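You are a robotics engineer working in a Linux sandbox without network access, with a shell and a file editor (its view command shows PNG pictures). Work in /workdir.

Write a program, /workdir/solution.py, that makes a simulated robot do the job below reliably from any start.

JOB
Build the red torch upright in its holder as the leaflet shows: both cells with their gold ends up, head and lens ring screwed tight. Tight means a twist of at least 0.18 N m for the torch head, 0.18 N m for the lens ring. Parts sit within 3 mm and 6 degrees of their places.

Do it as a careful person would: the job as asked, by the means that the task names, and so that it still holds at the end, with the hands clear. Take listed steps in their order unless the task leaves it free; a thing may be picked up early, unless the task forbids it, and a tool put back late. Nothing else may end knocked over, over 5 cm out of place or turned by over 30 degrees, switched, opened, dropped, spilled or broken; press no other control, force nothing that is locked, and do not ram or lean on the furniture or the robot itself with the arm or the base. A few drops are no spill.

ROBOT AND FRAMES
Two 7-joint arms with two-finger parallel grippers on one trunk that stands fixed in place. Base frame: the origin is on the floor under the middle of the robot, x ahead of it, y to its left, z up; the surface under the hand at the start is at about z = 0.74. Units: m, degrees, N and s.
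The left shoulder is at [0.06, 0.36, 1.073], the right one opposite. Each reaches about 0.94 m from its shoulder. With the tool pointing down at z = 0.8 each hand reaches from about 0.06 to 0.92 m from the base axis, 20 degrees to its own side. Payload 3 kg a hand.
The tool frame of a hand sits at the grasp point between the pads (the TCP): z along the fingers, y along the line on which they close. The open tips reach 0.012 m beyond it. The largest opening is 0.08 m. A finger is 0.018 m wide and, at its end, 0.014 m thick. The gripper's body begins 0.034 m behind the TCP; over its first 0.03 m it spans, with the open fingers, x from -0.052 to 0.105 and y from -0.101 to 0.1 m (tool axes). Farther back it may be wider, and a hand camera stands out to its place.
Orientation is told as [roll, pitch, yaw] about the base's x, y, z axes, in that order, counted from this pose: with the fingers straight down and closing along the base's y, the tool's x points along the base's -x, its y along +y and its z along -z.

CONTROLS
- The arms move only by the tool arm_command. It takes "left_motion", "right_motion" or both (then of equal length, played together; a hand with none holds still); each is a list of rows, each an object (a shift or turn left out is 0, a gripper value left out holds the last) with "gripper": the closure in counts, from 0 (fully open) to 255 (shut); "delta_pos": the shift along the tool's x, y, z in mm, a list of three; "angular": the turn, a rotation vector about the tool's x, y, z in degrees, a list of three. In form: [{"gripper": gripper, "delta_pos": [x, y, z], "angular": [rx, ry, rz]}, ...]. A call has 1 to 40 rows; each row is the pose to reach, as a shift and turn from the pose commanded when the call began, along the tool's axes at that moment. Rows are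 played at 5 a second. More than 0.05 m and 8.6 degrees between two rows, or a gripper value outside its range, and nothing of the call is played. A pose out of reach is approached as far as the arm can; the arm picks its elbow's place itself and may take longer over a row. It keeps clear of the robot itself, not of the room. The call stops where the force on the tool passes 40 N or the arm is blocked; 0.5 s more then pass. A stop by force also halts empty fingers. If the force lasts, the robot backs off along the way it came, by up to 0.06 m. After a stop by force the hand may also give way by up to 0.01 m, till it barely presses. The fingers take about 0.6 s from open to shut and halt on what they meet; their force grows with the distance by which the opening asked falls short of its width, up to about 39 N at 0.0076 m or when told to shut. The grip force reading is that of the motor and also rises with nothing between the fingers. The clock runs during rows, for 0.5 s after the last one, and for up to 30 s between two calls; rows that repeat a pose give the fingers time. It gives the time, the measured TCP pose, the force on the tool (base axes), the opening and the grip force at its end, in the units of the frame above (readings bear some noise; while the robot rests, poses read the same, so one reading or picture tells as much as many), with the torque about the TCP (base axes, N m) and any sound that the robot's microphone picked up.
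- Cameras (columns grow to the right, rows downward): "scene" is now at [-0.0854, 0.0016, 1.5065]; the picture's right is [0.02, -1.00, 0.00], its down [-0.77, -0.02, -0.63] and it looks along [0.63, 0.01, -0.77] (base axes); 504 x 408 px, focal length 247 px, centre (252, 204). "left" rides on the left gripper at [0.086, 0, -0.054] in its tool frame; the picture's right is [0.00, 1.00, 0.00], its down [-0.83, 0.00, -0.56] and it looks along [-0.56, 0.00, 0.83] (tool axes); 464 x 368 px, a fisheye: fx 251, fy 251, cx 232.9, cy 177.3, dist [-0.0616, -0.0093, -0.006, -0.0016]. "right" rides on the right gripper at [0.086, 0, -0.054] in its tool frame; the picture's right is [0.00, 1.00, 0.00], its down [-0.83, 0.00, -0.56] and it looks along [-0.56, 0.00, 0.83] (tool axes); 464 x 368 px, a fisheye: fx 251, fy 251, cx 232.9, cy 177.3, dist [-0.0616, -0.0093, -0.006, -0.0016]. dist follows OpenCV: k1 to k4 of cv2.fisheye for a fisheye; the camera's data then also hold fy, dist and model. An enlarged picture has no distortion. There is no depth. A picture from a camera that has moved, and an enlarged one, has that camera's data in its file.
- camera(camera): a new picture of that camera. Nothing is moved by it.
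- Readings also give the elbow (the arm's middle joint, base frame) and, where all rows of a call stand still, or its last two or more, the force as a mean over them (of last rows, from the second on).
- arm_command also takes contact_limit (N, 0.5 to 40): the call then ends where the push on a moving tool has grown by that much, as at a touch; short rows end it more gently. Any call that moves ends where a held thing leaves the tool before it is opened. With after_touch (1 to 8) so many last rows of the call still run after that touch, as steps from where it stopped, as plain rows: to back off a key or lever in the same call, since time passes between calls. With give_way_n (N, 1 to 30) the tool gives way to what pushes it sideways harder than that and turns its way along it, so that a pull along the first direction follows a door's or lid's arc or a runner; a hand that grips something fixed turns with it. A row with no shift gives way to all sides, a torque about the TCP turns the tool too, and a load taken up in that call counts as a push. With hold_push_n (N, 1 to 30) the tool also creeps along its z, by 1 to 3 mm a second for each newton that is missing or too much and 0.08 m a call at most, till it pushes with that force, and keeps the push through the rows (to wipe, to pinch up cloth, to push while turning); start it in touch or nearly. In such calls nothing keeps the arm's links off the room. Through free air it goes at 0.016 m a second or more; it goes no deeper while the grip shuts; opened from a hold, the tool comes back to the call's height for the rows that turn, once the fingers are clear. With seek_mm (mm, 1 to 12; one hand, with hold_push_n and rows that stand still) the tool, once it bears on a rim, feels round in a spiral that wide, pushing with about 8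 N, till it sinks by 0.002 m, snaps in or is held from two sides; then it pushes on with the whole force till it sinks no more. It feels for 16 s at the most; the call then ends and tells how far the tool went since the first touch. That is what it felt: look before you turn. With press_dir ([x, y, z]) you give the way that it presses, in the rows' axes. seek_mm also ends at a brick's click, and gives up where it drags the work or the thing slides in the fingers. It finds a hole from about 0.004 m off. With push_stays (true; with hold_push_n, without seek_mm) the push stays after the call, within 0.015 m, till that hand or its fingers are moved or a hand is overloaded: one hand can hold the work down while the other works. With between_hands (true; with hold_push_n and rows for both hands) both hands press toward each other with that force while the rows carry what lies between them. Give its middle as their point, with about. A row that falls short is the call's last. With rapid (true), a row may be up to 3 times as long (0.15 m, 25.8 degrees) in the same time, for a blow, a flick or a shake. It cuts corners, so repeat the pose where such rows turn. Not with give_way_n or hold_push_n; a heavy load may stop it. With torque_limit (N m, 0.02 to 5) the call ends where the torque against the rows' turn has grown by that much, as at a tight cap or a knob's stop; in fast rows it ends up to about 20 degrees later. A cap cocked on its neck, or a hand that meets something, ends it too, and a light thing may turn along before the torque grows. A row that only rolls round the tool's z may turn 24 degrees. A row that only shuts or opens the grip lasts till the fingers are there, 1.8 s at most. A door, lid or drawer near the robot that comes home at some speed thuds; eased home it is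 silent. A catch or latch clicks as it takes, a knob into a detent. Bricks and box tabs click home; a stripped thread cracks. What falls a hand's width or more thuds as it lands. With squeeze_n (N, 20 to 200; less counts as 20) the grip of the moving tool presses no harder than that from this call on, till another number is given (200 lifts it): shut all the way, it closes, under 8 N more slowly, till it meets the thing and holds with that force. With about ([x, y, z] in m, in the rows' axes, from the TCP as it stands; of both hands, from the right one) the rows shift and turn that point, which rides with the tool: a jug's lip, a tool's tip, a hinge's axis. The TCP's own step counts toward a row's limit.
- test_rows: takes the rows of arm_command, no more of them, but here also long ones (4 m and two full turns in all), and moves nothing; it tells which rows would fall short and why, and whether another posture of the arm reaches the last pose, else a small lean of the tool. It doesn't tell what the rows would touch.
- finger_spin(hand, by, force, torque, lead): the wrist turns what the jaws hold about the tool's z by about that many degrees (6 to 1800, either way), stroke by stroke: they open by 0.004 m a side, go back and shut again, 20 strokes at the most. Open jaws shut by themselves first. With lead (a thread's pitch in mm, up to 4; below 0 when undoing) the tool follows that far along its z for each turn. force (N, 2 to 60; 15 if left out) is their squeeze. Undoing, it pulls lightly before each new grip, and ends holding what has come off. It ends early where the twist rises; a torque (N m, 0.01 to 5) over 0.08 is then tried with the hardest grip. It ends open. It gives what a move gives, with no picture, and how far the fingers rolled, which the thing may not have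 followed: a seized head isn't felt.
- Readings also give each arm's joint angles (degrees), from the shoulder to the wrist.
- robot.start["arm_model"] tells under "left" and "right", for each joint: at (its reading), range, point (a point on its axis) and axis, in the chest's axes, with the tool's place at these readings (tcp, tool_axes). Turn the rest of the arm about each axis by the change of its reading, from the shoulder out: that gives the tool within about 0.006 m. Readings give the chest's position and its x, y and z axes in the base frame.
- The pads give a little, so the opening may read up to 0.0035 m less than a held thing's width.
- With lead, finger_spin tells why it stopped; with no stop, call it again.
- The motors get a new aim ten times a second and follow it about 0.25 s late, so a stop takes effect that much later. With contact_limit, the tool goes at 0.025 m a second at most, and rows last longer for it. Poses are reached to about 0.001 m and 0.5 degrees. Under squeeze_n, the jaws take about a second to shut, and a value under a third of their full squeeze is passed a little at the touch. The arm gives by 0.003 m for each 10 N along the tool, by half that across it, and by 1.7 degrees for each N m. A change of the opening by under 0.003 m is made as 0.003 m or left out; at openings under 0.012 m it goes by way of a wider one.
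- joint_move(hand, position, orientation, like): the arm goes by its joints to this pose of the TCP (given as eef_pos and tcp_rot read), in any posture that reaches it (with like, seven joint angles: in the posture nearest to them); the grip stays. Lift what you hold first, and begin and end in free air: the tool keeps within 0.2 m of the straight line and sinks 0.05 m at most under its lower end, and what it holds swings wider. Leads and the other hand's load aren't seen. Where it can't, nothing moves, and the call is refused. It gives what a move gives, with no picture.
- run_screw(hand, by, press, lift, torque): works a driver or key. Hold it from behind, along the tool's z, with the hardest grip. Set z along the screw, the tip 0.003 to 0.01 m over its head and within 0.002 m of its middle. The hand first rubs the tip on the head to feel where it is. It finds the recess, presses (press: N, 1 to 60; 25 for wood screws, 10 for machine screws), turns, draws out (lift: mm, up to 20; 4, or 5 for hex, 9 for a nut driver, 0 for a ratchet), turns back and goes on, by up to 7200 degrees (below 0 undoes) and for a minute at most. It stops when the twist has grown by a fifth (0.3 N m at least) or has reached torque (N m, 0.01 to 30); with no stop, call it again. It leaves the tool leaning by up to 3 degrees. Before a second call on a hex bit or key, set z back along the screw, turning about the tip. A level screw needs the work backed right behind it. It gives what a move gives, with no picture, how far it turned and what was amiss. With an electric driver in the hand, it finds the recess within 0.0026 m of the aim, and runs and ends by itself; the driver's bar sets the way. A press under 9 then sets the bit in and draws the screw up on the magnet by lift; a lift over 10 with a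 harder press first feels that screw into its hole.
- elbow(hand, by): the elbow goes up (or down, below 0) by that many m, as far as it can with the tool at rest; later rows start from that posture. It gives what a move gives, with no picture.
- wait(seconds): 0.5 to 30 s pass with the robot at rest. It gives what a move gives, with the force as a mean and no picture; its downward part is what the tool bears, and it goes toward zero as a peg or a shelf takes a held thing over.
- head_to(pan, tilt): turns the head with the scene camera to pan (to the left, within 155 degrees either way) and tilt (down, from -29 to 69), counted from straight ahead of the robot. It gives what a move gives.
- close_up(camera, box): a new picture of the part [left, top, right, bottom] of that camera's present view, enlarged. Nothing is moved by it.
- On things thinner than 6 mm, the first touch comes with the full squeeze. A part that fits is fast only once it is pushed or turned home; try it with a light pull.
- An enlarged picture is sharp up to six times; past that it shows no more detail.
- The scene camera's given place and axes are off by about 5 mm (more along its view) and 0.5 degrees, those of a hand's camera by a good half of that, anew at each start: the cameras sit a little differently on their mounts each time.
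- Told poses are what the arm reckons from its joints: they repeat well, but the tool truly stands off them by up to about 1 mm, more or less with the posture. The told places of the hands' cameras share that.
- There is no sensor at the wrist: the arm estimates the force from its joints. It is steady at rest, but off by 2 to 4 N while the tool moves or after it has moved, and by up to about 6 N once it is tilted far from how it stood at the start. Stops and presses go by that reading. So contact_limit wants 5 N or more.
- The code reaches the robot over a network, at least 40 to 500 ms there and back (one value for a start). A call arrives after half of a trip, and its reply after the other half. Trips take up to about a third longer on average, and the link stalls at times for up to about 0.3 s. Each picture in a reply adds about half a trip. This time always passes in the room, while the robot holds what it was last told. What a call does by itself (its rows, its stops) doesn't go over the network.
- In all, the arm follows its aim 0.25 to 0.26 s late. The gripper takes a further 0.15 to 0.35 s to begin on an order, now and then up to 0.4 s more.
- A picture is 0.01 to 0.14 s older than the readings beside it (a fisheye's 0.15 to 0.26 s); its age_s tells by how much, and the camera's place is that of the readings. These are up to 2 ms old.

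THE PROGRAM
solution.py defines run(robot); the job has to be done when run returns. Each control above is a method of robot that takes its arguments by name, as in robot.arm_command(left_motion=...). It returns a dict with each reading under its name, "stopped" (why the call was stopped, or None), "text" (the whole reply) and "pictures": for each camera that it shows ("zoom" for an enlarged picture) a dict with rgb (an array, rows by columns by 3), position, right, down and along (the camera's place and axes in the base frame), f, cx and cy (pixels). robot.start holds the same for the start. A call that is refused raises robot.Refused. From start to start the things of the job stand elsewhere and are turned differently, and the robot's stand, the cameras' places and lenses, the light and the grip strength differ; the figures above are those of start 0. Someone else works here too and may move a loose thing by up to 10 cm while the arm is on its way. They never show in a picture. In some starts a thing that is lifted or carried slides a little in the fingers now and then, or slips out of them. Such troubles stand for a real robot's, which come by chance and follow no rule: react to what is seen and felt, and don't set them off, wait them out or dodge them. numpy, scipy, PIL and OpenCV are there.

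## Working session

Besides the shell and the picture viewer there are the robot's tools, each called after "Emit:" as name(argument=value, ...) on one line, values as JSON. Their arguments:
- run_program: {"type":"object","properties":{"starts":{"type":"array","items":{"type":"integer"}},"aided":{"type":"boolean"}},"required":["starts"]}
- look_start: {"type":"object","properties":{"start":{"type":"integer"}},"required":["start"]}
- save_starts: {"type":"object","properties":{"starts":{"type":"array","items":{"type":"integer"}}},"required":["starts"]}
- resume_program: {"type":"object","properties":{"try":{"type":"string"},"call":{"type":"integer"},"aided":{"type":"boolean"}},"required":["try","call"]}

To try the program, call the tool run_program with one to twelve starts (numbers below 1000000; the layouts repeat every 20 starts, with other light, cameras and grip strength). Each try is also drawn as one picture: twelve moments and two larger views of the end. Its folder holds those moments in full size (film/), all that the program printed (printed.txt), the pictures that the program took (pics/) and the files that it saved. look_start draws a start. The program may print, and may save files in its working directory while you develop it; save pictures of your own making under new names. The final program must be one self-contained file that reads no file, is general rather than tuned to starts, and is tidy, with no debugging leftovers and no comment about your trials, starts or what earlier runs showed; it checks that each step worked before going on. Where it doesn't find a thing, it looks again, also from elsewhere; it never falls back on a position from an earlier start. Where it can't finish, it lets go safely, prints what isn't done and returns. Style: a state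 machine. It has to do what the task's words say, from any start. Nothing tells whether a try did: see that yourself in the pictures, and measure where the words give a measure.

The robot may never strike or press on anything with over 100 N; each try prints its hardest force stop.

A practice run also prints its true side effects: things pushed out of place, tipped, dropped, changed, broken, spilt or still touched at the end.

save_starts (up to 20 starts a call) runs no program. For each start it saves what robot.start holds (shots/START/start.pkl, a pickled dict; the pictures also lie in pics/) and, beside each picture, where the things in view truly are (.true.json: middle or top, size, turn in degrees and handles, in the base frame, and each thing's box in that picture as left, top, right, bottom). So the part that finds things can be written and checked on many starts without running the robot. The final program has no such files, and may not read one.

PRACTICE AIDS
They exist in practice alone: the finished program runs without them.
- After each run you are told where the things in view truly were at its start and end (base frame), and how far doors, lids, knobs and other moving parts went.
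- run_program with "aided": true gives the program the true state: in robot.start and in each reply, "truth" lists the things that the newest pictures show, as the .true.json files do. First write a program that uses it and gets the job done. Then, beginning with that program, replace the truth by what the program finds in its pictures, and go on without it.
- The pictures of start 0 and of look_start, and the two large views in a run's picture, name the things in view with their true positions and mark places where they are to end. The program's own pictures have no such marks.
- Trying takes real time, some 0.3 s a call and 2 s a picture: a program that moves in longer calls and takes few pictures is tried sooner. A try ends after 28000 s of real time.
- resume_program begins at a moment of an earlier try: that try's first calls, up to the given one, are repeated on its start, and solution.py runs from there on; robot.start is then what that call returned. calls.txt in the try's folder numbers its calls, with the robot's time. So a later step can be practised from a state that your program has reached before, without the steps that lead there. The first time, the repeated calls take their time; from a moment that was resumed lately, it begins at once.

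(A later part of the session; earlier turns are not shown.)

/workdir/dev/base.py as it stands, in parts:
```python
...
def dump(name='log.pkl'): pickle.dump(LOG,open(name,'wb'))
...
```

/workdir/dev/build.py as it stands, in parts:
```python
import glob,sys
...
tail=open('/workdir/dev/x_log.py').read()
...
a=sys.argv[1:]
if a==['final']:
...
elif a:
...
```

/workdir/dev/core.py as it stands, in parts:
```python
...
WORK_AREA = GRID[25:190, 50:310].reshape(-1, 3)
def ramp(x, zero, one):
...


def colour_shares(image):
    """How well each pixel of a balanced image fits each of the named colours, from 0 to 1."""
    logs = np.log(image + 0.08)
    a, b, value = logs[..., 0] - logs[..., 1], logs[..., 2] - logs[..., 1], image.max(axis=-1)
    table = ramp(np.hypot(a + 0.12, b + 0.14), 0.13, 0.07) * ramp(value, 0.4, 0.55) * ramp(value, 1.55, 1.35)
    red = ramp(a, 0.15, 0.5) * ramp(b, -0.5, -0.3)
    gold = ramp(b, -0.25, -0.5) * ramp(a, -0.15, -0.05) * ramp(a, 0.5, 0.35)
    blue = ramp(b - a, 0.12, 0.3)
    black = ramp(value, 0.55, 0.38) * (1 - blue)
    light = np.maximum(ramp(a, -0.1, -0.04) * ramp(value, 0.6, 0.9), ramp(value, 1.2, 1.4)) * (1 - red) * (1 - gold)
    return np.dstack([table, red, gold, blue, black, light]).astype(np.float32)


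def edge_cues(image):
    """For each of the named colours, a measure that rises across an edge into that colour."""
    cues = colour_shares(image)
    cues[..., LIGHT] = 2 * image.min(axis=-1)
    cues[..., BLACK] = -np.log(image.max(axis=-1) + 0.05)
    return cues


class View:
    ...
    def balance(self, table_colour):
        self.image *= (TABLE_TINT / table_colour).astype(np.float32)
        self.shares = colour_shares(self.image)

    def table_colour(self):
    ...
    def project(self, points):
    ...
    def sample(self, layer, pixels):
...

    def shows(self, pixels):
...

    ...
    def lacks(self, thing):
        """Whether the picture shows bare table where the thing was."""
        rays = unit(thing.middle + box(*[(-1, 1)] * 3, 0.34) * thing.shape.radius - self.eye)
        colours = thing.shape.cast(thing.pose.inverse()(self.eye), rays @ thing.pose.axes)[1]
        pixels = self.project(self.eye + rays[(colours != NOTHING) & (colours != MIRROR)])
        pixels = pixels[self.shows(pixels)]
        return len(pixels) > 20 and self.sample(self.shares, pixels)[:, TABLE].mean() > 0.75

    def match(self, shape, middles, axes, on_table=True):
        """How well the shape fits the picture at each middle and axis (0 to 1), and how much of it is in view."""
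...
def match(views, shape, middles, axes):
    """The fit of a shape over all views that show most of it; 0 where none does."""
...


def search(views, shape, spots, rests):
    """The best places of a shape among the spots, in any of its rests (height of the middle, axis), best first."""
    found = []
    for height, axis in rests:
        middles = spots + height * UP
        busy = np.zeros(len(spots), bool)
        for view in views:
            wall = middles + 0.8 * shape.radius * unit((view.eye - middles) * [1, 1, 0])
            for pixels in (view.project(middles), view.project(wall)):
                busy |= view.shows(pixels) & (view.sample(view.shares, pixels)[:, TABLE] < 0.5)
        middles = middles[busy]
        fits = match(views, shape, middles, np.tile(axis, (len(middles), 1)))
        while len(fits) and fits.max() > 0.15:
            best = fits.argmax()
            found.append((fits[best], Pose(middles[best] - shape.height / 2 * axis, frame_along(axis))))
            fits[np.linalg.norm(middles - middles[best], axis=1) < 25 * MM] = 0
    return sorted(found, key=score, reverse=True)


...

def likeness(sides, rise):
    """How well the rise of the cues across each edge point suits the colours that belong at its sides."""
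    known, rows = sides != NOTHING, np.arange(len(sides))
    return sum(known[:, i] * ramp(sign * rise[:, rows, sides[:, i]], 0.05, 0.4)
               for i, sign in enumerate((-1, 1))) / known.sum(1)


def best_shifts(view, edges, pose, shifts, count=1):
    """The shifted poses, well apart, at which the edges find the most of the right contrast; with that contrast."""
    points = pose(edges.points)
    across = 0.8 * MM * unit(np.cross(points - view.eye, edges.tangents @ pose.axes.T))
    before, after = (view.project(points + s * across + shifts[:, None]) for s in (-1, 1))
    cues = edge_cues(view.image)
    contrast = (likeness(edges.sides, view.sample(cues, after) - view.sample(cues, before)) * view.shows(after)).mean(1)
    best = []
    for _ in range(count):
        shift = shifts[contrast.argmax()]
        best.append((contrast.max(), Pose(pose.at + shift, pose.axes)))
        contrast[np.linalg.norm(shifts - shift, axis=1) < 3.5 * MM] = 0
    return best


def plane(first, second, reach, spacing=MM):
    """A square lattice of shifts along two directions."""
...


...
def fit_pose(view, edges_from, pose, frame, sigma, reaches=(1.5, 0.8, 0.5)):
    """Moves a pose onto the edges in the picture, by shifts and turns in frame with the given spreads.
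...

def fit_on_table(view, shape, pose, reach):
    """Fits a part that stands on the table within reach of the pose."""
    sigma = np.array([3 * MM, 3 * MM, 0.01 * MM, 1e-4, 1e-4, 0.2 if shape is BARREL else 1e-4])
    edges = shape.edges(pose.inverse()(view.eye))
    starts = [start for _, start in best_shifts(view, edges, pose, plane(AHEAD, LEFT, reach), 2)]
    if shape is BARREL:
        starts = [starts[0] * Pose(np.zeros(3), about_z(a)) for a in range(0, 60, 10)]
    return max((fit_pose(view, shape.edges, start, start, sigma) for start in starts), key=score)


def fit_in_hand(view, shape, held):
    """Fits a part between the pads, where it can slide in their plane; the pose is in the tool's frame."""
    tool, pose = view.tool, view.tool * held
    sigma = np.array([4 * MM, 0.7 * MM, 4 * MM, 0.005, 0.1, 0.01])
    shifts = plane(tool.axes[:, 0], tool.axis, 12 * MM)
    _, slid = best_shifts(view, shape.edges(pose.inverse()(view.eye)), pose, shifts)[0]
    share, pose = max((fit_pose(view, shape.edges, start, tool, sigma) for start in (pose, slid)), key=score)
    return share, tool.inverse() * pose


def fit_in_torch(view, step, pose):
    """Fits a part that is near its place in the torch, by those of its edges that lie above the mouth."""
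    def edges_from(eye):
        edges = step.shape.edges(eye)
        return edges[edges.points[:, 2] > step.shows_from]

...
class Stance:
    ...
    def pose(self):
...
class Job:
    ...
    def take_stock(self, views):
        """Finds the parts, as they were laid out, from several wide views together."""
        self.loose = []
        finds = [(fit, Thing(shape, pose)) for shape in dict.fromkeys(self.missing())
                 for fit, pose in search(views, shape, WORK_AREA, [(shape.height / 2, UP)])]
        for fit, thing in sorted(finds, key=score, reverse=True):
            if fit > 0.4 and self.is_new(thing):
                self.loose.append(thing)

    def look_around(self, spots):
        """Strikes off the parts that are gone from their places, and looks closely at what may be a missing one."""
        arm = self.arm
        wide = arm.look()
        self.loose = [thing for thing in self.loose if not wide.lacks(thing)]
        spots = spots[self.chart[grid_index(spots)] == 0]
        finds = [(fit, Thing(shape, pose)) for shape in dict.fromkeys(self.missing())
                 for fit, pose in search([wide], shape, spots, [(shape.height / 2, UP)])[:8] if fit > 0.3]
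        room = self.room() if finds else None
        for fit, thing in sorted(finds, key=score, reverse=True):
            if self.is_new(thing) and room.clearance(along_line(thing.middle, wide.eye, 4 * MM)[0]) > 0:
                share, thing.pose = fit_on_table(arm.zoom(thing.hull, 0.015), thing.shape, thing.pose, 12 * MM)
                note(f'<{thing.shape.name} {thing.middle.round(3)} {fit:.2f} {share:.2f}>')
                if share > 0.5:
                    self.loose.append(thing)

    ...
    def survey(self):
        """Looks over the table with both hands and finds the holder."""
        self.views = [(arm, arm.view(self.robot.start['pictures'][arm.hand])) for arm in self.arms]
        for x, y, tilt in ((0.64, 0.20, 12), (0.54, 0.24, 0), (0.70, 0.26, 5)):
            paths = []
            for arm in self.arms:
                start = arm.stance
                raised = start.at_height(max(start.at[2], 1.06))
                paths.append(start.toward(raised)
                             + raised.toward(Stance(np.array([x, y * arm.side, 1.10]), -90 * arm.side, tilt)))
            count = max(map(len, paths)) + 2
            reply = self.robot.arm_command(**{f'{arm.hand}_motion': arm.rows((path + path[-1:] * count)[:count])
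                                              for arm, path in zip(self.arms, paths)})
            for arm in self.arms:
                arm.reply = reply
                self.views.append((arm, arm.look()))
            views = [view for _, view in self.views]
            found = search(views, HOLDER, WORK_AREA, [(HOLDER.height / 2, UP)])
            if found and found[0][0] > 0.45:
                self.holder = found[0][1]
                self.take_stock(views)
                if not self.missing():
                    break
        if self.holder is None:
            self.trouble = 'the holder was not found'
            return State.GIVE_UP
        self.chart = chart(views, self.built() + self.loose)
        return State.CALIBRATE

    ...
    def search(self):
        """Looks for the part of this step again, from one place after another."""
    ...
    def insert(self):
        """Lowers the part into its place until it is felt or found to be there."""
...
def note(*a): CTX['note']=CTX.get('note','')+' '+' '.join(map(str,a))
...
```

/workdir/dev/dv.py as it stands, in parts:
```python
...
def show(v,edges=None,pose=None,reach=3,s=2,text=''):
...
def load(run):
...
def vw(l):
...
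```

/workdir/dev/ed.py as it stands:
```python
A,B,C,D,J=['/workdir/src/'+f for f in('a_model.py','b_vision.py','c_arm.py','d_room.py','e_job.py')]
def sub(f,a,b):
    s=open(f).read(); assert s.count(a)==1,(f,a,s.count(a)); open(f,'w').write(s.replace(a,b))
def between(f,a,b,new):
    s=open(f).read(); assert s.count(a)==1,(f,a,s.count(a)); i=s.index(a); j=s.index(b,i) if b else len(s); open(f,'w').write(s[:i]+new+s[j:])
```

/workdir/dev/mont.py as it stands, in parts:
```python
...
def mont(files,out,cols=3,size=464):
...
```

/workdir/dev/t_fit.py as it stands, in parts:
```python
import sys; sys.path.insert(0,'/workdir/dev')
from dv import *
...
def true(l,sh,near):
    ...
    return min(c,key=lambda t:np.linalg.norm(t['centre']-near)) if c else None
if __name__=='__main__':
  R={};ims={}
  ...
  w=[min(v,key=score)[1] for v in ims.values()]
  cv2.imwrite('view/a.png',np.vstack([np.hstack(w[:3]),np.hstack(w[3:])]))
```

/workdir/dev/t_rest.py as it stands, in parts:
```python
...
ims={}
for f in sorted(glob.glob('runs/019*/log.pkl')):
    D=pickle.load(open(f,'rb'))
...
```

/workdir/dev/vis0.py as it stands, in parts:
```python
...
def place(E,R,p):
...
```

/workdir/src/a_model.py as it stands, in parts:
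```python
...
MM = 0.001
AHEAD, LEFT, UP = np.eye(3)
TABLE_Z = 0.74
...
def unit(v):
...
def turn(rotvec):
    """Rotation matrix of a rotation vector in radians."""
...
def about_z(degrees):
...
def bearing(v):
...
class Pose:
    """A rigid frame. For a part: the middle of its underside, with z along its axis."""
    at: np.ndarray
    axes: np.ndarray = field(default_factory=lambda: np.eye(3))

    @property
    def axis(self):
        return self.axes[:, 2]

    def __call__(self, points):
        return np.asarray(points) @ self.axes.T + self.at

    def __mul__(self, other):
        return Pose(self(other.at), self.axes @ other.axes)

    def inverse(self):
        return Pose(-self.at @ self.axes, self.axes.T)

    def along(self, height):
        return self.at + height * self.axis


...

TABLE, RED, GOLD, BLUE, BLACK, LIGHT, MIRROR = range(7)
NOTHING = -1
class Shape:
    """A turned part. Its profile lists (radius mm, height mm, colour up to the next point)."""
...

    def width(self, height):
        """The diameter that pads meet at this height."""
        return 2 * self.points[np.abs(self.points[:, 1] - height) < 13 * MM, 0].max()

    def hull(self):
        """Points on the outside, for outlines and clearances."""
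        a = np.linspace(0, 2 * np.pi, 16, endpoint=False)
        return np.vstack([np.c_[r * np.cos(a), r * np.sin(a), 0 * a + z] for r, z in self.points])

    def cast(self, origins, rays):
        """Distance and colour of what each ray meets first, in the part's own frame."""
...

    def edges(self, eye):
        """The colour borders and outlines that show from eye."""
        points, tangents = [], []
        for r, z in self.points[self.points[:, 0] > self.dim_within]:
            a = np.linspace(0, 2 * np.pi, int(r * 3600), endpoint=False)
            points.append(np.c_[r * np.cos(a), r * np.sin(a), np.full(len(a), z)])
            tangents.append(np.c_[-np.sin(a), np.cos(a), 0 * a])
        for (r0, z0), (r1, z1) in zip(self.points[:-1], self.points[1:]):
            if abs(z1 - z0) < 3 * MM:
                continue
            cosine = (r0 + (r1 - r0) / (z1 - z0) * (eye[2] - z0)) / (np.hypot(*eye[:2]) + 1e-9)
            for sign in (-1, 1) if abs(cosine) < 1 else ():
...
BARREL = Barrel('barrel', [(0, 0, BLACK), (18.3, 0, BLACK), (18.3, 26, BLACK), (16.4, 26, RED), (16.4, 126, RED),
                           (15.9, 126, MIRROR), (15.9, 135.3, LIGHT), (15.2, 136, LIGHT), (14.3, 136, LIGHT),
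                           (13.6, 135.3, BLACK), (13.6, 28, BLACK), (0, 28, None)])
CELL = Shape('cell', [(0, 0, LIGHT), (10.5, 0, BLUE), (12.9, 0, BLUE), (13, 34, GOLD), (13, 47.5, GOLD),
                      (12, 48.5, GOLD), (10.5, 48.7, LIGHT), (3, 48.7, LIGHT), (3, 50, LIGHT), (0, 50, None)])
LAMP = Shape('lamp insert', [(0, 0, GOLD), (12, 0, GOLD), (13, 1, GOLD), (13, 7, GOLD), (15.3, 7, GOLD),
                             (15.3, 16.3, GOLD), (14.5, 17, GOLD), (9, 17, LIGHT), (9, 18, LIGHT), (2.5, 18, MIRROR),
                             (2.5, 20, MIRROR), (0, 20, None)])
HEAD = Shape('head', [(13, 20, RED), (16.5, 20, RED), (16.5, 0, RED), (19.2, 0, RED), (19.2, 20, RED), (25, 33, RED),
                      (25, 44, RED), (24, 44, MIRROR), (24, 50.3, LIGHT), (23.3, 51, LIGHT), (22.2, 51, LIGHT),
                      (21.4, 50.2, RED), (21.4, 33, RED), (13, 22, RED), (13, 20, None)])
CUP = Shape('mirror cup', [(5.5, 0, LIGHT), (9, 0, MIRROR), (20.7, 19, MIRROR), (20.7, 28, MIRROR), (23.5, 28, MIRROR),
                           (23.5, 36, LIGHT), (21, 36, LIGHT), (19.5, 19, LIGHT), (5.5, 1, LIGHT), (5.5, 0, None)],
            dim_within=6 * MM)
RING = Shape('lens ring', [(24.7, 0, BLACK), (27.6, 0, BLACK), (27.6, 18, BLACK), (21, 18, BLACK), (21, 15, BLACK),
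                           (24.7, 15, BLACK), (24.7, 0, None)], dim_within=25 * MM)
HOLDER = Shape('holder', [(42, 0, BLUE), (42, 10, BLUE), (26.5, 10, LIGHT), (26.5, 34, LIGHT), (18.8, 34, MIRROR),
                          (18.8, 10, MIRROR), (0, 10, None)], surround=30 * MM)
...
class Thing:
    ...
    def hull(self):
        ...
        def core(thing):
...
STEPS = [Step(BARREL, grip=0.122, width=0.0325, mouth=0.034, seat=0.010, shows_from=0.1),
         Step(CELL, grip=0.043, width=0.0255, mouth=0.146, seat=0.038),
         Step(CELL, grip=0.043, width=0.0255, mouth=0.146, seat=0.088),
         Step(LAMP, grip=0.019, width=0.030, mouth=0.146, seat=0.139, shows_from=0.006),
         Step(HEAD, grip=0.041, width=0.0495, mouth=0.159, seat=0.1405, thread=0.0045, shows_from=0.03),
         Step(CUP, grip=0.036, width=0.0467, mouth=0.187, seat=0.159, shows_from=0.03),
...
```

```bash
cd /workdir && python3 - <<'EOF'
import sys; sys.path.insert(0,'dev')
from ed import *
between(A,"    def width(self, height):","    def hull(self):",'''    def width(self, height):
        return 2 * (1 - self.cast(AHEAD + height * UP, -AHEAD[None])[0][0])

    def resting(self, spot, lean, heading=0.0):
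        """Its pose with the middle above a spot of the table, leaning toward a heading."""
        axes = about_z(heading) @ turn(np.radians(lean) * LEFT)
        return Pose(np.r_[spot[:2], TABLE_Z + self.rise[lean]] - self.height / 2 * axes[:, 2], axes)

''')
sub(A,"(0, 28, None)])","(0, 28, None)], waist=105, heel=13)")
sub(A,"(3, 50, LIGHT), (0, 50, None)])","(3, 50, LIGHT), (0, 50, None)],\n             waist=40, heel=9)")
sub(A,"(0, 20, None)])","(0, 20, None)], waist=12)")
sub(A,"(13, 20, None)])","(13, 20, None)], waist=39, heel=9)")
sub(A,"            dim_within=6 * MM)","            waist=32, dim_within=6 * MM)")
sub(A,"(24.7, 0, None)], dim_within","(24.7, 0, None)], waist=9, dim_within")
sub(A,'''    def along(self, height):
        return self.at + height * self.axis
''','''    @property
    def lean(self):
        """The angle of its axis from upright, in whole degrees."""
        return int(round(np.degrees(np.arccos(np.clip(self.axis[2], -1, 1)))))

    def along(self, height):
        return self.at + height * self.axis
''')
between(B,"def search(views","def likeness",'''def search(views, shape, spots, leans=(0,), headings=range(0, 360, 30)):
    """The best places of a shape among the spots, at each of the leans; the best first."""
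    found = []
    for lean in leans:
        middles = spots + shape.rise[lean] * UP
        busy = np.zeros(len(spots), bool)
        for view in views:
            wall = middles + 0.8 * shape.radius * unit((view.eye - middles) * [1, 1, 0])
            for pixels in (view.project(middles), view.project(wall)):
                busy |= view.shows(pixels) & (view.sample(view.shares, pixels)[:, TABLE] < 0.5)
        middles, turns = middles[busy], headings if lean % 180 else [0]
        fits = np.array([match(views, shape, middles, np.tile(shape.resting(UP, lean, heading).axis, (len(middles), 1)))
                         for heading in turns])
        while fits.size and fits.max() > 0.15:
            heading, best = np.unravel_index(fits.argmax(), fits.shape)
            found.append((fits.max(), shape.resting(middles[best], lean, turns[heading])))
            fits[:, np.linalg.norm(middles - middles[best], axis=1) < 25 * MM] = 0
    return sorted(found, key=score, reverse=True)


''')
between(B,"def fit_on_table(","def fit_in_hand",'''def fit_on_table(view, shape, pose, reach):
    """Fits a part that rests on the table within reach of the pose, at about the same lean."""
    edges = shape.edges(pose.inverse()(view.eye))
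    starts = [start for _, start in best_shifts(view, edges, pose, plane(AHEAD, LEFT, reach), 2)]
    if pose.lean:
        sigma = np.array([3 * MM, 3 * MM, 1 * MM, 0.04, 0.04, 0.2])
        reaches = (3.0, 2.0, 1.5, 0.8, 0.5)
    else:
        sigma = np.array([3 * MM, 3 * MM, 0.01 * MM, 1e-4, 1e-4, 0.2 if shape is BARREL else 1e-4])
        reaches = (1.5, 0.8, 0.5)
        if shape is BARREL:
            starts = [starts[0] * Pose(np.zeros(3), about_z(a)) for a in range(0, 60, 10)]
    return max((fit_pose(view, shape.edges, start, Pose(start.along(shape.height / 2)), sigma, reaches)
                for start in starts), key=score)


def identify(view, shape, place):
    """Fits a part near the place in whichever of its rests suits the close picture best."""
    spots = np.r_[place[:2], TABLE_Z] + plane(AHEAD, LEFT, shape.height / 3 + 9 * MM, 3 * MM)
    guesses = [search([view], shape, spots, [lean], range(0, 360, 15))[:1] for lean in shape.rests]
    fits = [fit_on_table(view, shape, guess[0][1], 6 * MM) for guess in guesses if guess]
    return max(fits, key=score, default=(0.0, None))


''')
sub(J,"search(views, shape, WORK_AREA, [(shape.height / 2, UP)])","search(views, shape, WORK_AREA)")
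sub(J,"search([wide], shape, spots, [(shape.height / 2, UP)])","search([wide], shape, spots)")
sub(J,"search(views, HOLDER, WORK_AREA, [(HOLDER.height / 2, UP)])","search(views, HOLDER, WORK_AREA)")
EOF
python3 dev/build.py; cat > dev/t_id.py <<'EOF'
"""identify() on close pictures of fallen parts"""
import sys; sys.path.insert(0,'/workdir/dev')
from dv import *
from t_fit import true
import os
if not os.path.exists('dev/fallen.pkl'):
  S=[]
  for f in sorted(glob.glob('runs/019*/log.pkl')):
    D=pickle.load(open(f,'rb'))
    for l in D['log']:
        if l['state'] not in('NEAR','WIDE'): continue
        sh=STEPS[l['index']].shape
        wide=l['pic'].get('model')=='fisheye'
        if wide: pend=l; continue
        t=true(l,sh,l['part'][0])
        if not t or np.linalg.norm(t['centre']-l['part'][0]-sh.height/2*UP)>.015 or t['centre'][2]<.745: continue
        l['t']=t; l['run']=f.split('/')[1]; l['wide']=pend if l['state']=='WIDE' else None; S.append(l)
  pickle.dump(S,open('dev/fallen.pkl','wb'))
S=pickle.load(open('dev/fallen.pkl','rb')); ims=[]
if __name__=='__main__':
  for l in S:
    sh=STEPS[l['index']].shape; t=l['t']
    if len(sys.argv)>1 and not any(a in sh.name for a in sys.argv[1:]): continue
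    v=vw(l); t0=time.time(); place=np.array(t['centre'])+[.005,-.004,0]
    spots=np.r_[place[:2],TABLE_Z]+plane(AHEAD,LEFT,sh.height/3+9*MM,3*MM); out=[]
    for lean in sh.rests:
        g=search([v],sh,spots,[lean],range(0,360,15))[:1]
        if g: s,p=fit_on_table(v,sh,g[0][1],6*MM); out.append(f'{lean}:{g[0][0]:.2f}/{s:.2f}')
    t0=time.time(); s,p=identify(v,sh,place)
    if p is None: print(sh.name,'NONE'); continue
    e=(p.along(sh.height/2)-t['centre'])*1e3
    print(sh.name[:6],l['run'][9:],l['state'][0],t['tilt'],t['yaw'],'->',p.lean,round(bearing(p.axis)),e.round(0),' '.join(out),f'{time.time()-t0:.1f}s')
    ims.append(show(v,sh.edges(p.inverse()(v.eye)),p,s=1,text=f'{s:.2f} {t["tilt"]}>{p.lean}'))
  mont(ims[:24],'view/a.png',6,260)
EOF
python3 dev/t_id.py
```

```text
mirror 1 W 59 -81.0 -> 58 -124 [12. 15.  0.] 0:0.51/0.21 58:0.77/0.33 180:0.82/0.24 0.2s/workdir/dev/core.py:493: RuntimeWarning: Mean of empty slice.
  contrast = (likeness(edges.sides, view.sample(cues, after) - view.sample(cues, before)) * view.shows(after)).mean(1)
numpy/_core/_methods.py:136: RuntimeWarning: invalid value encountered in divide
  ret = um.true_divide(
Traceback (most recent call last):
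  File "/workdir/dev/t_id.py", line 28, in <module>
    if g: s,p=fit_on_table(v,sh,g[0][1],6*MM); out.append(f'{lean}:{g[0][0]:.2f}/{s:.2f}')
              ~~~~~~~~~~~~^^^^^^^^^^^^^^^^^^^
  File "/workdir/dev/core.py", line 564, in fit_on_table
    return max((fit_pose(view, shape.edges, start, Pose(start.along(shape.height / 2)), sigma, reaches)
  File "/workdir/dev/core.py", line 564, in <genexpr>
    return max((fit_pose(view, shape.edges, start, Pose(start.along(shape.height / 2)), sigma, reaches)
                ~~~~~~~~^^^^^^^^^^^^^^^^^^^^^^^^^^^^^^^^^^^^^^^^^^^^^^^^^^^^^^^^^^^^^^^^^^^^^^^^^^^^^^^
  File "/workdir/dev/core.py", line 546, in fit_pose
    pixels, normals, found = find_edges(view, edges, moved(x), max(reach * per_mm, 2))
                             ~~~~~~~~~~^^^^^^^^^^^^^^^^^^^^^^^^^^^^^^^^^^^^^^^^^^^^^^^
  File "/workdir/dev/core.py", line 515, in find_edges
    colours = cv2.remap(view.image, line[..., 0], line[..., 1], cv2.INTER_LINEAR, borderMode=cv2.BORDER_REPLICATE)
cv2.error: OpenCV(4.12.0) /io/opencv/modules/imgproc/src/imgwarp.cpp:1703: error: (-215:Assertion failed) !_map1.empty() in function 'remap'
```

```bash
cd /workdir && python3 - <<'EOF'
import sys; sys.path.insert(0,'dev')
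from ed import *
sub(A,"TABLE, RED, GOLD, BLUE, BLACK, LIGHT, MIRROR = range(7)","TABLE, RED, GOLD, BLUE, BLACK, LIGHT, CHROME, MIRROR = range(8)")
between(A,"CUP = Shape(","RING = Shape",'''CUP = Shape('mirror cup', [(5.5, 0, LIGHT), (9, 0, CHROME), (20.7, 19, CHROME), (20.7, 28, CHROME), (23.5, 28, CHROME),
                           (23.5, 36, LIGHT), (21, 36, LIGHT), (19.5, 19, LIGHT), (5.5, 1, LIGHT), (5.5, 0, None)],
            waist=32, dim_within=6 * MM)
''')
sub(B,"np.dstack([table, red, gold, blue, black, light])","np.dstack([table, red, gold, blue, black, light, 0.3 + 0.7 * light])")
sub(B,"    return cues\n","    cues[..., CHROME] = 2 * cues[..., BLACK]\n    return cues\n")
between(B,"    known, rows = sides","def best_shifts",'''    known, rows = sides != NOTHING, np.arange(len(sides))
    into = [sign * rise[:, rows, sides[:, i]] for i, sign in enumerate((-1, 1))]
    return sum(known[:, i] * ramp(np.where(sides[:, i] == CHROME, np.abs(into[i]), into[i]), 0.05, 0.4)
               for i in range(2)) / known.sum(1)


''')
sub(B,"(colours != NOTHING) & (colours != MIRROR)","(colours != NOTHING) & (colours < CHROME)")
EOF
python3 dev/build.py; python3 dev/t_id.py
```

```text
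mirror 1 W 59 -81.0 -> 177 -24 [10.  9.  1.] 0:0.62/0.17 58:0.71/0.31 180:0.70/0.34 0.3s
mirror 1 N 59 -81.0 -> 179 -6 [-4.  5.  1.] 0:0.58/0.20 58:0.73/0.23 180:0.71/0.45 0.3s
mirror 1 N 59 -81.0 -> 59 49 [-1. -1. -0.] 0:0.52/0.17 58:0.74/0.79 180:0.62/0.27 0.3s
cell 1 W 90 -70.0 -> 89 -157 [-2. -1. -0.] 90:0.53/0.98 0.3s
cell 1 N 90 -70.0 -> 89 -157 [-2. -1. -0.] 90:0.50/0.99 171:0.25/0.14 180:0.23/0.19 0.4s
cell 1 N 90 -70.0 -> 90 -158 [-2. -1.  0.] 90:0.54/0.98 171:0.26/0.10 180:0.21/0.15 0.5s
barrel 1 W 91 -48.0 -> 93 44 [-1. -2.  3.] 0:0.29/0.06 91:0.76/0.77 180:0.16/0.04 0.7s
barrel 1 N 91 -48.0 -> 92 43 [-1. -0.  0.] 0:0.31/0.16 91:0.70/0.78 0.8s
barrel 1 N 91 -48.0 -> 88 43 [-2. -1. -1.] 0:0.24/0.03 91:0.85/0.66 0.7s
lamp i 10 W 0 59.0 -> 179 -32 [-1.  0.  0.] 0:0.87/0.91 69:0.66/0.42 90:0.59/0.30 180:0.75/0.95 0.4s
lamp i 10 N 0 59.0 -> 0 -46 [-1.  1.  0.] 0:0.90/0.94 69:0.68/0.35 90:0.71/0.59 180:0.66/0.71 0.4s
lamp i 10 N 0 59.0 -> 0 47 [-1.  2.  0.] 0:0.95/0.97 69:0.69/0.43 90:0.72/0.48 180:0.67/0.75 0.3s
head 10 W 81 133.0 -> 81 42 [-1.  1.  0.] 0:0.73/0.24 80:0.92/0.91 180:0.83/0.30 0.4s
head 10 N 81 133.0 -> 81 41 [-1.  2. -0.] 0:0.68/0.16 80:0.86/0.96 180:0.79/0.18 0.4s
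head 10 N 81 133.0 -> 81 43 [-2.  3. -0.] 0:0.53/0.10 80:0.71/0.56 180:0.69/0.10 0.4s
cell 10 W 0 142.0 -> 0 -96 [ 1.  2. -0.] 0:0.93/0.99 90:0.27/0.11 171:0.29/0.28 180:0.26/0.35 0.4s
cell 10 N 0 142.0 -> 0 31 [-1.  1.  0.] 0:0.93/0.98 90:0.29/0.06 171:0.30/0.29 180:0.25/0.35 0.4s
cell 10 N 0 142.0 -> 0 -74 [-1.  1.  0.] 0:0.88/0.98 90:0.28/0.06 171:0.29/0.27 180:0.27/0.35 0.4s
barrel 10 W 91 -159.0 -> 94 112 [-1.  0.  3.] 0:0.23/0.06 91:0.57/0.90 0.7s
barrel 10 N 91 -159.0 -> 90 112 [-1.  1.  1.] 91:0.68/0.86 0.6s
barrel 10 N 91 -159.0 -> 89 112 [-1.  1.  1.] 0:0.21/0.10 91:0.68/0.65 0.8s
lens r 11 W 0 66.0 -> 177 -29 [-2. -2. -0.] 0:0.71/0.68 90:0.59/0.09 180:0.72/0.79 0.2s
lens r 11 N 0 66.0 -> 179 72 [-2. -2. -1.] 0:0.80/0.75 90:0.65/0.27 180:0.75/0.85 0.2s
lens r 11 N 0 66.0 -> 178 120 [-1. -2. -1.] 0:0.82/0.78 90:0.55/0.34 180:0.79/0.92 0.2s
head 11 W 81 -78.0 -> 81 8 [-2. -1.  0.] 0:0.27/0.12 80:0.82/0.79 180:0.58/0.13 0.4s
head 11 N 81 -78.0 -> 81 8 [-1. -1. -0.] 0:0.52/0.10 80:0.77/0.89 180:0.75/0.15 0.4s
head 11 N 81 -78.0 -> 81 8 [-1. -0. -0.] 0:0.52/0.10 80:0.87/0.88 180:0.76/0.11 0.4s
cell 11 W 90 -56.0 -> 90 34 [-2. -1. -0.] 0:0.24/0.10 90:0.56/0.76 171:0.20/0.06 180:0.17/0.14 0.4s
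cell 11 N 90 -56.0 -> 89 34 [-1. -1. -0.] 90:0.67/0.94 171:0.23/0.09 180:0.16/0.11 0.4s
cell 11 N 90 -56.0 -> 89 34 [-1. -1.  0.] 0:0.19/0.05 90:0.68/0.97 171:0.19/0.06 0.4s
barrel 11 W 91 -78.0 -> 94 13 [-3. -1.  3.] 0:0.28/0.09 91:0.78/0.86 0.5s
barrel 11 N 91 -78.0 -> 92 14 [ 0. -0. -2.] 0:0.18/0.02 91:0.91/0.74 180:0.18/0.05 0.6s
barrel 11 N 91 -78.0 -> 89 13 [-1. -1.  1.] 0:0.19/0.03 91:0.92/0.74 180:0.19/0.12 0.6s
mirror 13 W 59 160.0 -> 178 -68 [ 6. 10.  1.] 0:0.52/0.18 58:0.68/0.21 180:0.59/0.22 0.2s
mirror 13 N 59 160.0 -> 58 41 [-0. -1.  0.] 0:0.68/0.20 58:0.75/0.71 180:0.67/0.30 0.2s
mirror 13 N 59 160.0 -> 58 42 [10.  6. -1.] 0:0.65/0.20 58:0.72/0.31 180:0.62/0.30 0.3s
lamp i 13 W 70 123.0 -> 70 0 [ 0.  0. -1.] 0:0.41/0.20 69:0.88/0.94 90:0.82/0.77 180:0.63/0.29 0.3s
lamp i 13 N 70 123.0 -> 69 1 [ 0.  0. -0.] 0:0.39/0.21 69:0.85/0.85 90:0.83/0.61 180:0.69/0.32 0.3s
lamp i 13 N 70 123.0 -> 69 0 [ 1.  1. -0.] 0:0.25/0.23 69:0.89/0.73 90:0.78/0.31 180:0.70/0.25 0.3s
head 13 W 81 89.0 -> 81 148 [-2. -5.  0.] 0:0.35/0.07 80:0.57/0.14 180:0.49/0.11 0.4s
head 13 N 81 89.0 -> 81 172 [ 1.  0. -1.] 0:0.33/0.08 80:0.52/0.79 180:0.44/0.09 0.4s
head 13 N 81 89.0 -> 80 125 [-7. -9. -0.] 0:0.29/0.09 80:0.42/0.12 180:0.43/0.06 0.4s
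cell 13 W 0 -12.0 -> 0 104 [ 0. -2.  0.] 0:0.59/0.84 171:0.28/0.20 180:0.24/0.35 0.3s
cell 13 N 0 -12.0 -> 0 -124 [-0. -2.  0.] 0:0.90/0.97 90:0.28/0.06 171:0.29/0.23 180:0.27/0.34 0.4s
cell 13 N 0 -12.0 -> 0 -117 [-0. -2.  0.] 0:0.89/0.97 90:0.30/0.05 171:0.29/0.26 180:0.25/0.35 0.4s
barrel 13 W 91 75.0 -> 94 -15 [-1.  0.  3.] 0:0.21/0.04 91:0.91/0.83 0.5s
barrel 13 N 91 75.0 -> 92 -15 [ 3. -0. -1.] 0:0.41/0.15 91:0.68/0.70 180:0.22/0.27 0.6s
barrel 13 N 91 75.0 -> 92 -15 [ 3.  0. -2.] 0:0.33/0.09 91:0.70/0.75 180:0.21/0.28 0.6s
lens r 2 W 0 90.0 -> 176 -67 [-2. -1. -1.] 0:0.64/0.68 90:0.46/0.15 180:0.69/0.84 0.2s
lens r 2 N 0 90.0 -> 179 -4 [-3. -0. -1.] 0:0.80/0.71 90:0.58/0.30 180:0.72/0.83 0.2s
lens r 2 N 0 90.0 -> 179 -19 [-2. -0. -1.] 0:0.80/0.71 90:0.60/0.29 180:0.71/0.89 0.2s
lamp i 2 W 0 -114.0 -> 175 47 [2. 1. 0.] 0:0.88/0.91 69:0.66/0.36 90:0.58/0.26 180:0.73/0.98 0.3s
lamp i 2 N 0 -114.0 -> 0 123 [ 2. -0. -0.] 0:0.88/0.94 69:0.69/0.37 90:0.74/0.42 180:0.68/0.75 0.3s
lamp i 2 N 0 -114.0 -> 0 89 [ 1. -0. -0.] 0:0.86/0.94 69:0.68/0.37 90:0.71/0.49 180:0.67/0.71 0.3s
head 2 W 81 113.0 -> 83 58 [ 2. -0.  1.] 0:0.43/0.10 80:0.56/0.32 180:0.49/0.18 0.4s
head 2 N 81 113.0 -> 79 -122 [ 8. -6. -0.] 0:0.39/0.08 80:0.54/0.14 180:0.47/0.12 0.5s
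head 2 N 81 113.0 -> 179 -68 [8. 8. 2.] 0:0.50/0.09 80:0.59/0.17 180:0.61/0.20 0.4s
cell 2 W 90 90.0 -> 91 -24 [ 2. -3.  0.] 0:0.19/0.05 90:0.40/0.12 171:0.16/0.07 180:0.17/0.06 0.4s
cell 2 N 90 90.0 -> 91 14 [2. 1. 0.] 0:0.20/0.10 90:0.34/0.15 0.3s
cell 2 N 90 90.0 -> 89 1 [ 2.  0. -1.] 0:0.18/0.09 90:0.38/0.59 0.3s
barrel 2 W 91 -113.0 -> 93 -24 [-0. -1. -2.] 0:0.21/0.17 91:0.72/0.76 180:0.20/0.27 0.6s
barrel 2 N 91 -113.0 -> 90 -24 [-2.  0.  1.] 0:0.37/0.12 91:0.69/0.76 180:0.23/0.08 0.6s
barrel 2 N 91 -113.0 -> 92 -24 [-1. -0. -1.] 0:0.37/0.07 91:0.61/0.75 180:0.17/0.16 0.6s
lamp i 6 W 0 -22.0 -> 177 98 [-1.  0.  0.] 0:0.90/0.86 69:0.66/0.35 90:0.58/0.24 180:0.65/0.95 0.3s
lamp i 6 N 0 -22.0 -> 0 157 [-1.  0. -0.] 0:0.87/0.94 69:0.67/0.36 90:0.73/0.58 180:0.66/0.72 0.3s
lamp i 6 N 0 -22.0 -> 0 30 [-1.  0. -0.] 0:0.88/0.95 69:0.68/0.35 90:0.74/0.42 180:0.64/0.77 0.3s
cell 6 W 90 84.0 -> 90 176 [1. 0. 0.] 0:0.15/0.04 90:0.68/0.94 171:0.15/0.09 0.4s
cell 6 N 90 84.0 -> 89 175 [ 1.  1. -0.] 90:0.52/0.99 171:0.27/0.11 180:0.22/0.07 0.4s
cell 6 N 90 84.0 -> 89 175 [ 1.  0. -0.] 0:0.18/0.05 90:0.49/0.95 171:0.25/0.08 180:0.20/0.18 0.5s
lens r 9 W 180 -119.0 -> 179 -66 [-2.  2. -0.] 0:0.66/0.89 90:0.43/0.14 180:0.66/0.93 0.2s
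lens r 9 N 180 -119.0 -> 178 -49 [-1.  3. -0.] 0:0.81/0.77 90:0.61/0.33 180:0.86/0.86 0.2s
lens r 9 N 180 -119.0 -> 178 -95 [-1.  3.  0.] 0:0.78/0.75 90:0.55/0.33 180:0.84/0.86 0.2s
head 9 W 81 157.0 -> 81 -132 [-2.  2.  0.] 0:0.29/0.07 80:0.82/0.68 180:0.60/0.13 0.4s
head 9 N 81 157.0 -> 177 71 [ 3. -6.  3.] 0:0.39/0.09 80:0.60/0.12 180:0.57/0.16 0.4s
head 9 N 81 157.0 -> 79 -143 [-2.  4. -0.] 0:0.41/0.07 80:0.69/0.19 180:0.55/0.18 0.4s
cell 9 W 90 32.0 -> 89 122 [-1.  2. -1.] 0:0.19/0.06 90:0.64/0.90 171:0.25/0.11 180:0.17/0.12 0.5s
cell 9 N 90 32.0 -> 88 123 [-0.  3. -2.] 0:0.16/0.03 90:0.68/0.99 171:0.23/0.13 180:0.18/0.10 0.6s
cell 9 N 90 32.0 -> 89 122 [-1.  2. -1.] 0:0.22/0.04 90:0.52/0.98 171:0.31/0.14 180:0.21/0.10 0.5s
barrel 9 W 91 122.0 -> 93 33 [-2.  0.  3.] 0:0.34/0.05 91:0.66/0.85 0.5s
barrel 9 N 91 122.0 -> 90 32 [-2.  3.  1.] 0:0.31/0.10 91:0.76/0.54 180:0.15/0.12 0.6s
barrel 9 N 91 122.0 -> 90 33 [-1.  1.  0.] 0:0.19/0.08 91:0.82/0.81 180:0.17/0.08 0.6s
```

```bash
cd /workdir && python3 - <<'EOF'
import sys; sys.path.insert(0,'/workdir/dev')
from t_id import *
ims=[]
for l in S:
    sh=STEPS[l['index']].shape
    if (sh.name,l['run'][9:]) in [('head','13'),('head','2'),('head','9'),('cell','2'),('mirror cup','1'),('mirror cup','13')]:
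        v=vw(l); s,p=identify(v,sh,np.array(l['t']['centre']))
        ims.append(show(v,sh.edges(p.inverse()(v.eye)),p,s=1,text=f"{s:.2f} {l['run'][9:]} {p.lean}"))
mont(ims,'view/a.png',6,260)
EOF
```

```text
(no output)
```

View /workdir/view/a.png

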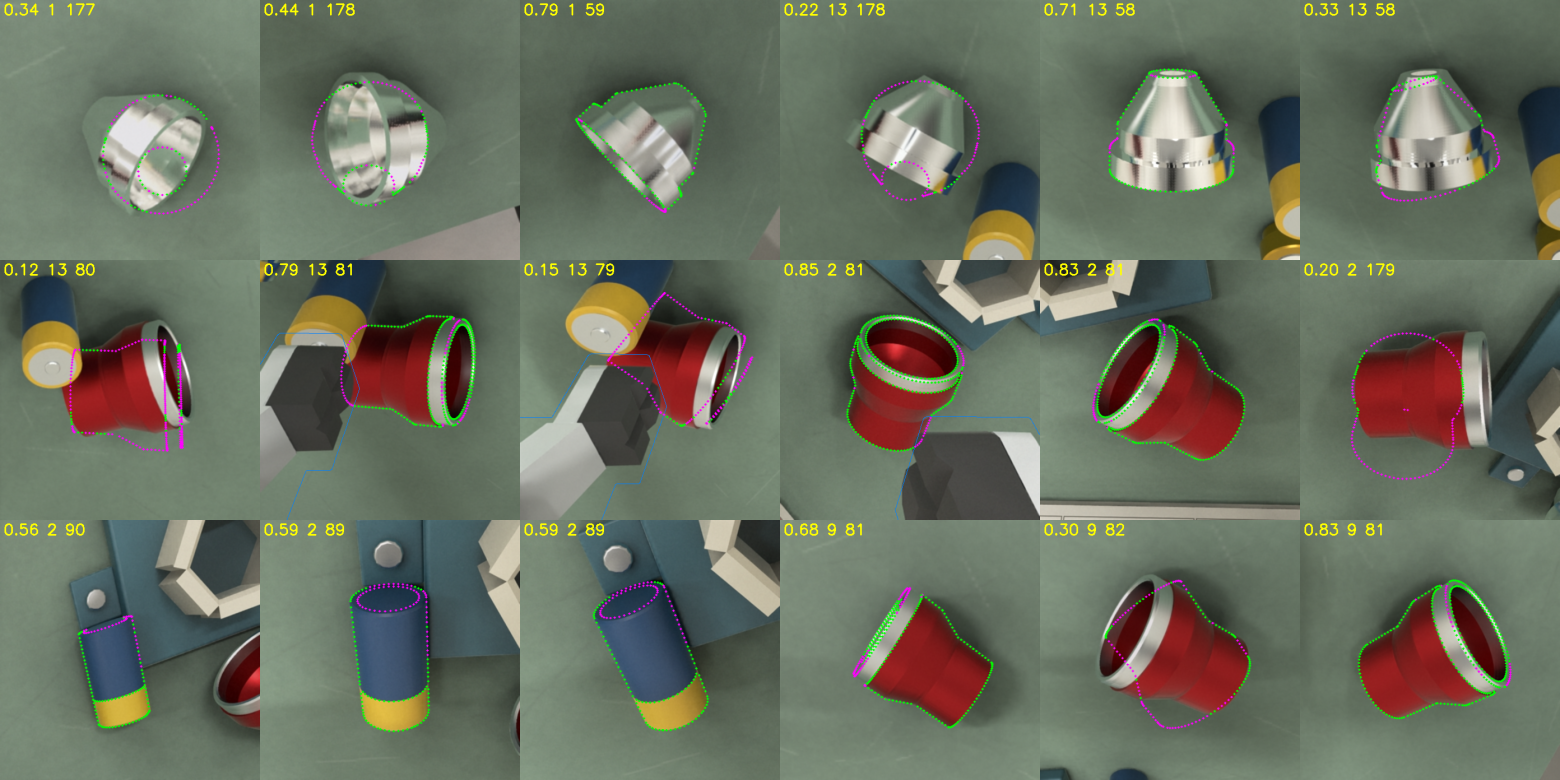

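```bash
cd /workdir && python3 - <<'EOF'
import sys; sys.path.insert(0,'dev')
from ed import *
sub(A,"[(0, 0, LIGHT), (10.5, 0, BLUE), (12.9, 0, BLUE),","[(0, 0, BLUE), (12.9, 0, BLUE),")
sub(A,"def edges(self, eye):\n        \"\"\"The colour borders and outlines that show from eye.\"\"\"","def edges(self, eye, dim_too=False):\n        \"\"\"The colour borders and outlines that show from eye.\"\"\"")
sub(A,"self.points[self.points[:, 0] > self.dim_within]:","self.points[self.points[:, 0] > (2 * MM if dim_too else self.dim_within)]:")
sub(A,"    def edges(self, eye):\n        turned = super().edges(eye)","    def edges(self, eye, dim_too=False):\n        turned = super().edges(eye, dim_too)")
sub(B,"        self.shares = colour_shares(self.image)\n","        self.shares, self.cues = colour_shares(self.image), edge_cues(self.image)\n")
sub(B,'''    cues = edge_cues(view.image)
    contrast = (likeness(edges.sides, view.sample(cues, after) - view.sample(cues, before)) * view.shows(after)).mean(1)
''','''    rise = view.sample(view.cues, after) - view.sample(view.cues, before)
    contrast = (likeness(edges.sides, rise) * view.shows(after)).mean(1)
''')
between(B,"def identify(","def fit_in_hand",'''def identify(view, shape, place):
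    """Fits a part near the place in whichever of its rests suits the close picture best."""
    shifts = plane(AHEAD, LEFT, shape.height / 8 + 10 * MM, 1.5 * MM)
    guesses = []
    for lean in shape.rests:
        poses = [shape.resting(place, lean, heading) for heading in range(0, 360, 10 if lean % 180 else 360)]
        tries = [best_shifts(view, shape.edges(pose.inverse()(view.eye)), pose, shifts)[0] for pose in poses]
        guesses += sorted(tries, key=score, reverse=True)[:3]

    def rating(fit):
        share, pose = fit
        colours = match([view], shape, pose.along(shape.height / 2)[None], pose.axis[None])[0]
        contrast = best_shifts(view, shape.edges(pose.inverse()(view.eye), True), pose, np.zeros((1, 3)))[0][0]
        note(f'{pose.lean}:{share:.2f}/{colours:.2f}/{contrast:.2f}')
        return colours * contrast * share ** 0.5

    return max((fit_on_table(view, shape, pose, 2 * MM) for _, pose in guesses), key=rating)


''')
EOF
python3 dev/build.py; python3 - <<'EOF'
s=open('dev/t_id.py').read()
i=s.index("    spots=np.r_"); j=s.index("  mont(")
s=s[:i]+'''    core.CTX['note']=''; t0=time.time(); s,p=identify(v,sh,place); dt=time.time()-t0
    e=(p.along(sh.height/2)-t['centre'])*1e3; R={}
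    for x in core.CTX['note'].split():
        a,b=x.split(':'); a=min(sh.rests,key=lambda r:abs(r-int(a))); b=[float(u) for u in b.split('/')]; R[a]=max(R.get(a,(-1,)),(b[1]*b[2]*b[0]**.5,x))
    r=sorted(R.values(),reverse=True); bad=abs(p.lean-t['tilt'])>6 or np.abs(e).max()>4 or s<.5
    res.setdefault((sh.name,t['tilt']),[]).append(f"{s:.2f}x{r[0][0]/max(r[1][0],.05):.1f}"+('!' if bad else ''))
    if bad or (r[0][0]<1.25*r[1][0]): print(sh.name[:6],l['run'][9:],l['state'][0],t['tilt'],'->',p.lean,e.round(0),r[0][1],r[1][1],f'{dt:.1f}s')
    if bad: ims.append(show(v,sh.edges(p.inverse()(v.eye),True),p,s=1,text=f'{s:.2f} {t["tilt"]}>{p.lean}'))
  for k in res: print(k,*res[k])
  if ims: mont(ims[:12],'view/a.png',6,260)
'''
s=s.replace("ims=[]\nif","ims=[]; res={}\nif")
open('dev/t_id.py','w').write(s)
EOF
time python3 dev/t_id.py
```

```text
lens r 11 W 0 -> 0 [-3. -2. -0.] 0:0.68/0.70/0.63 178:0.80/0.63/0.57 0.3s
lens r 2 W 0 -> 0 [-2. -0. -0.] 0:0.69/0.67/0.58 177:0.85/0.63/0.54 0.4s
('mirror cup', 59) 0.74x3.6 0.79x1.7 0.79x4.2 0.88x5.0 0.72x2.3 0.72x2.2
('cell', 90) 0.96x4.8 0.99x5.9 0.98x5.1 1.00x15.3 0.94x15.7 0.98x19.6 0.76x7.7 0.78x9.1 0.78x8.7 0.94x5.9 0.99x4.4 0.95x10.3 0.81x13.4 0.92x13.4 0.97x6.2
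('barrel', 91) 0.77x11.2 0.78x9.3 0.67x7.9 0.91x11.3 0.85x11.7 0.65x8.7 0.87x12.1 0.76x13.9 0.76x13.6 0.82x12.3 0.77x10.6 0.75x10.7 0.76x13.5 0.79x9.6 0.77x11.9 0.85x13.7 0.68x8.7 0.80x13.7
('lamp insert', 0) 0.90x1.3 0.95x1.8 0.97x1.7 0.92x1.3 0.95x1.7 0.94x1.7 0.85x1.3 0.94x1.7 0.96x1.6
('head', 81) 0.92x4.9 0.96x11.6 0.97x12.5 0.79x12.6 0.89x13.2 0.88x11.6 0.76x6.6 0.79x5.2 0.76x3.5 0.85x7.4 0.83x8.1 0.71x3.8 0.69x8.7 0.85x10.4 0.83x10.3
('cell', 0) 0.99x4.9 0.98x14.7 0.98x13.9 0.84x10.7 0.97x18.7 0.97x16.8
('lens ring', 0) 0.68x1.1 0.75x1.3 0.79x1.4 0.69x1.0 0.71x1.3 0.71x1.3
('lamp insert', 70) 0.96x1.3 0.86x1.9 0.76x3.6
('lens ring', 180) 0.93x2.4 0.87x1.8 0.85x1.9
real	1m51.958s
user	1m50.403s
sys	0m1.740s
```

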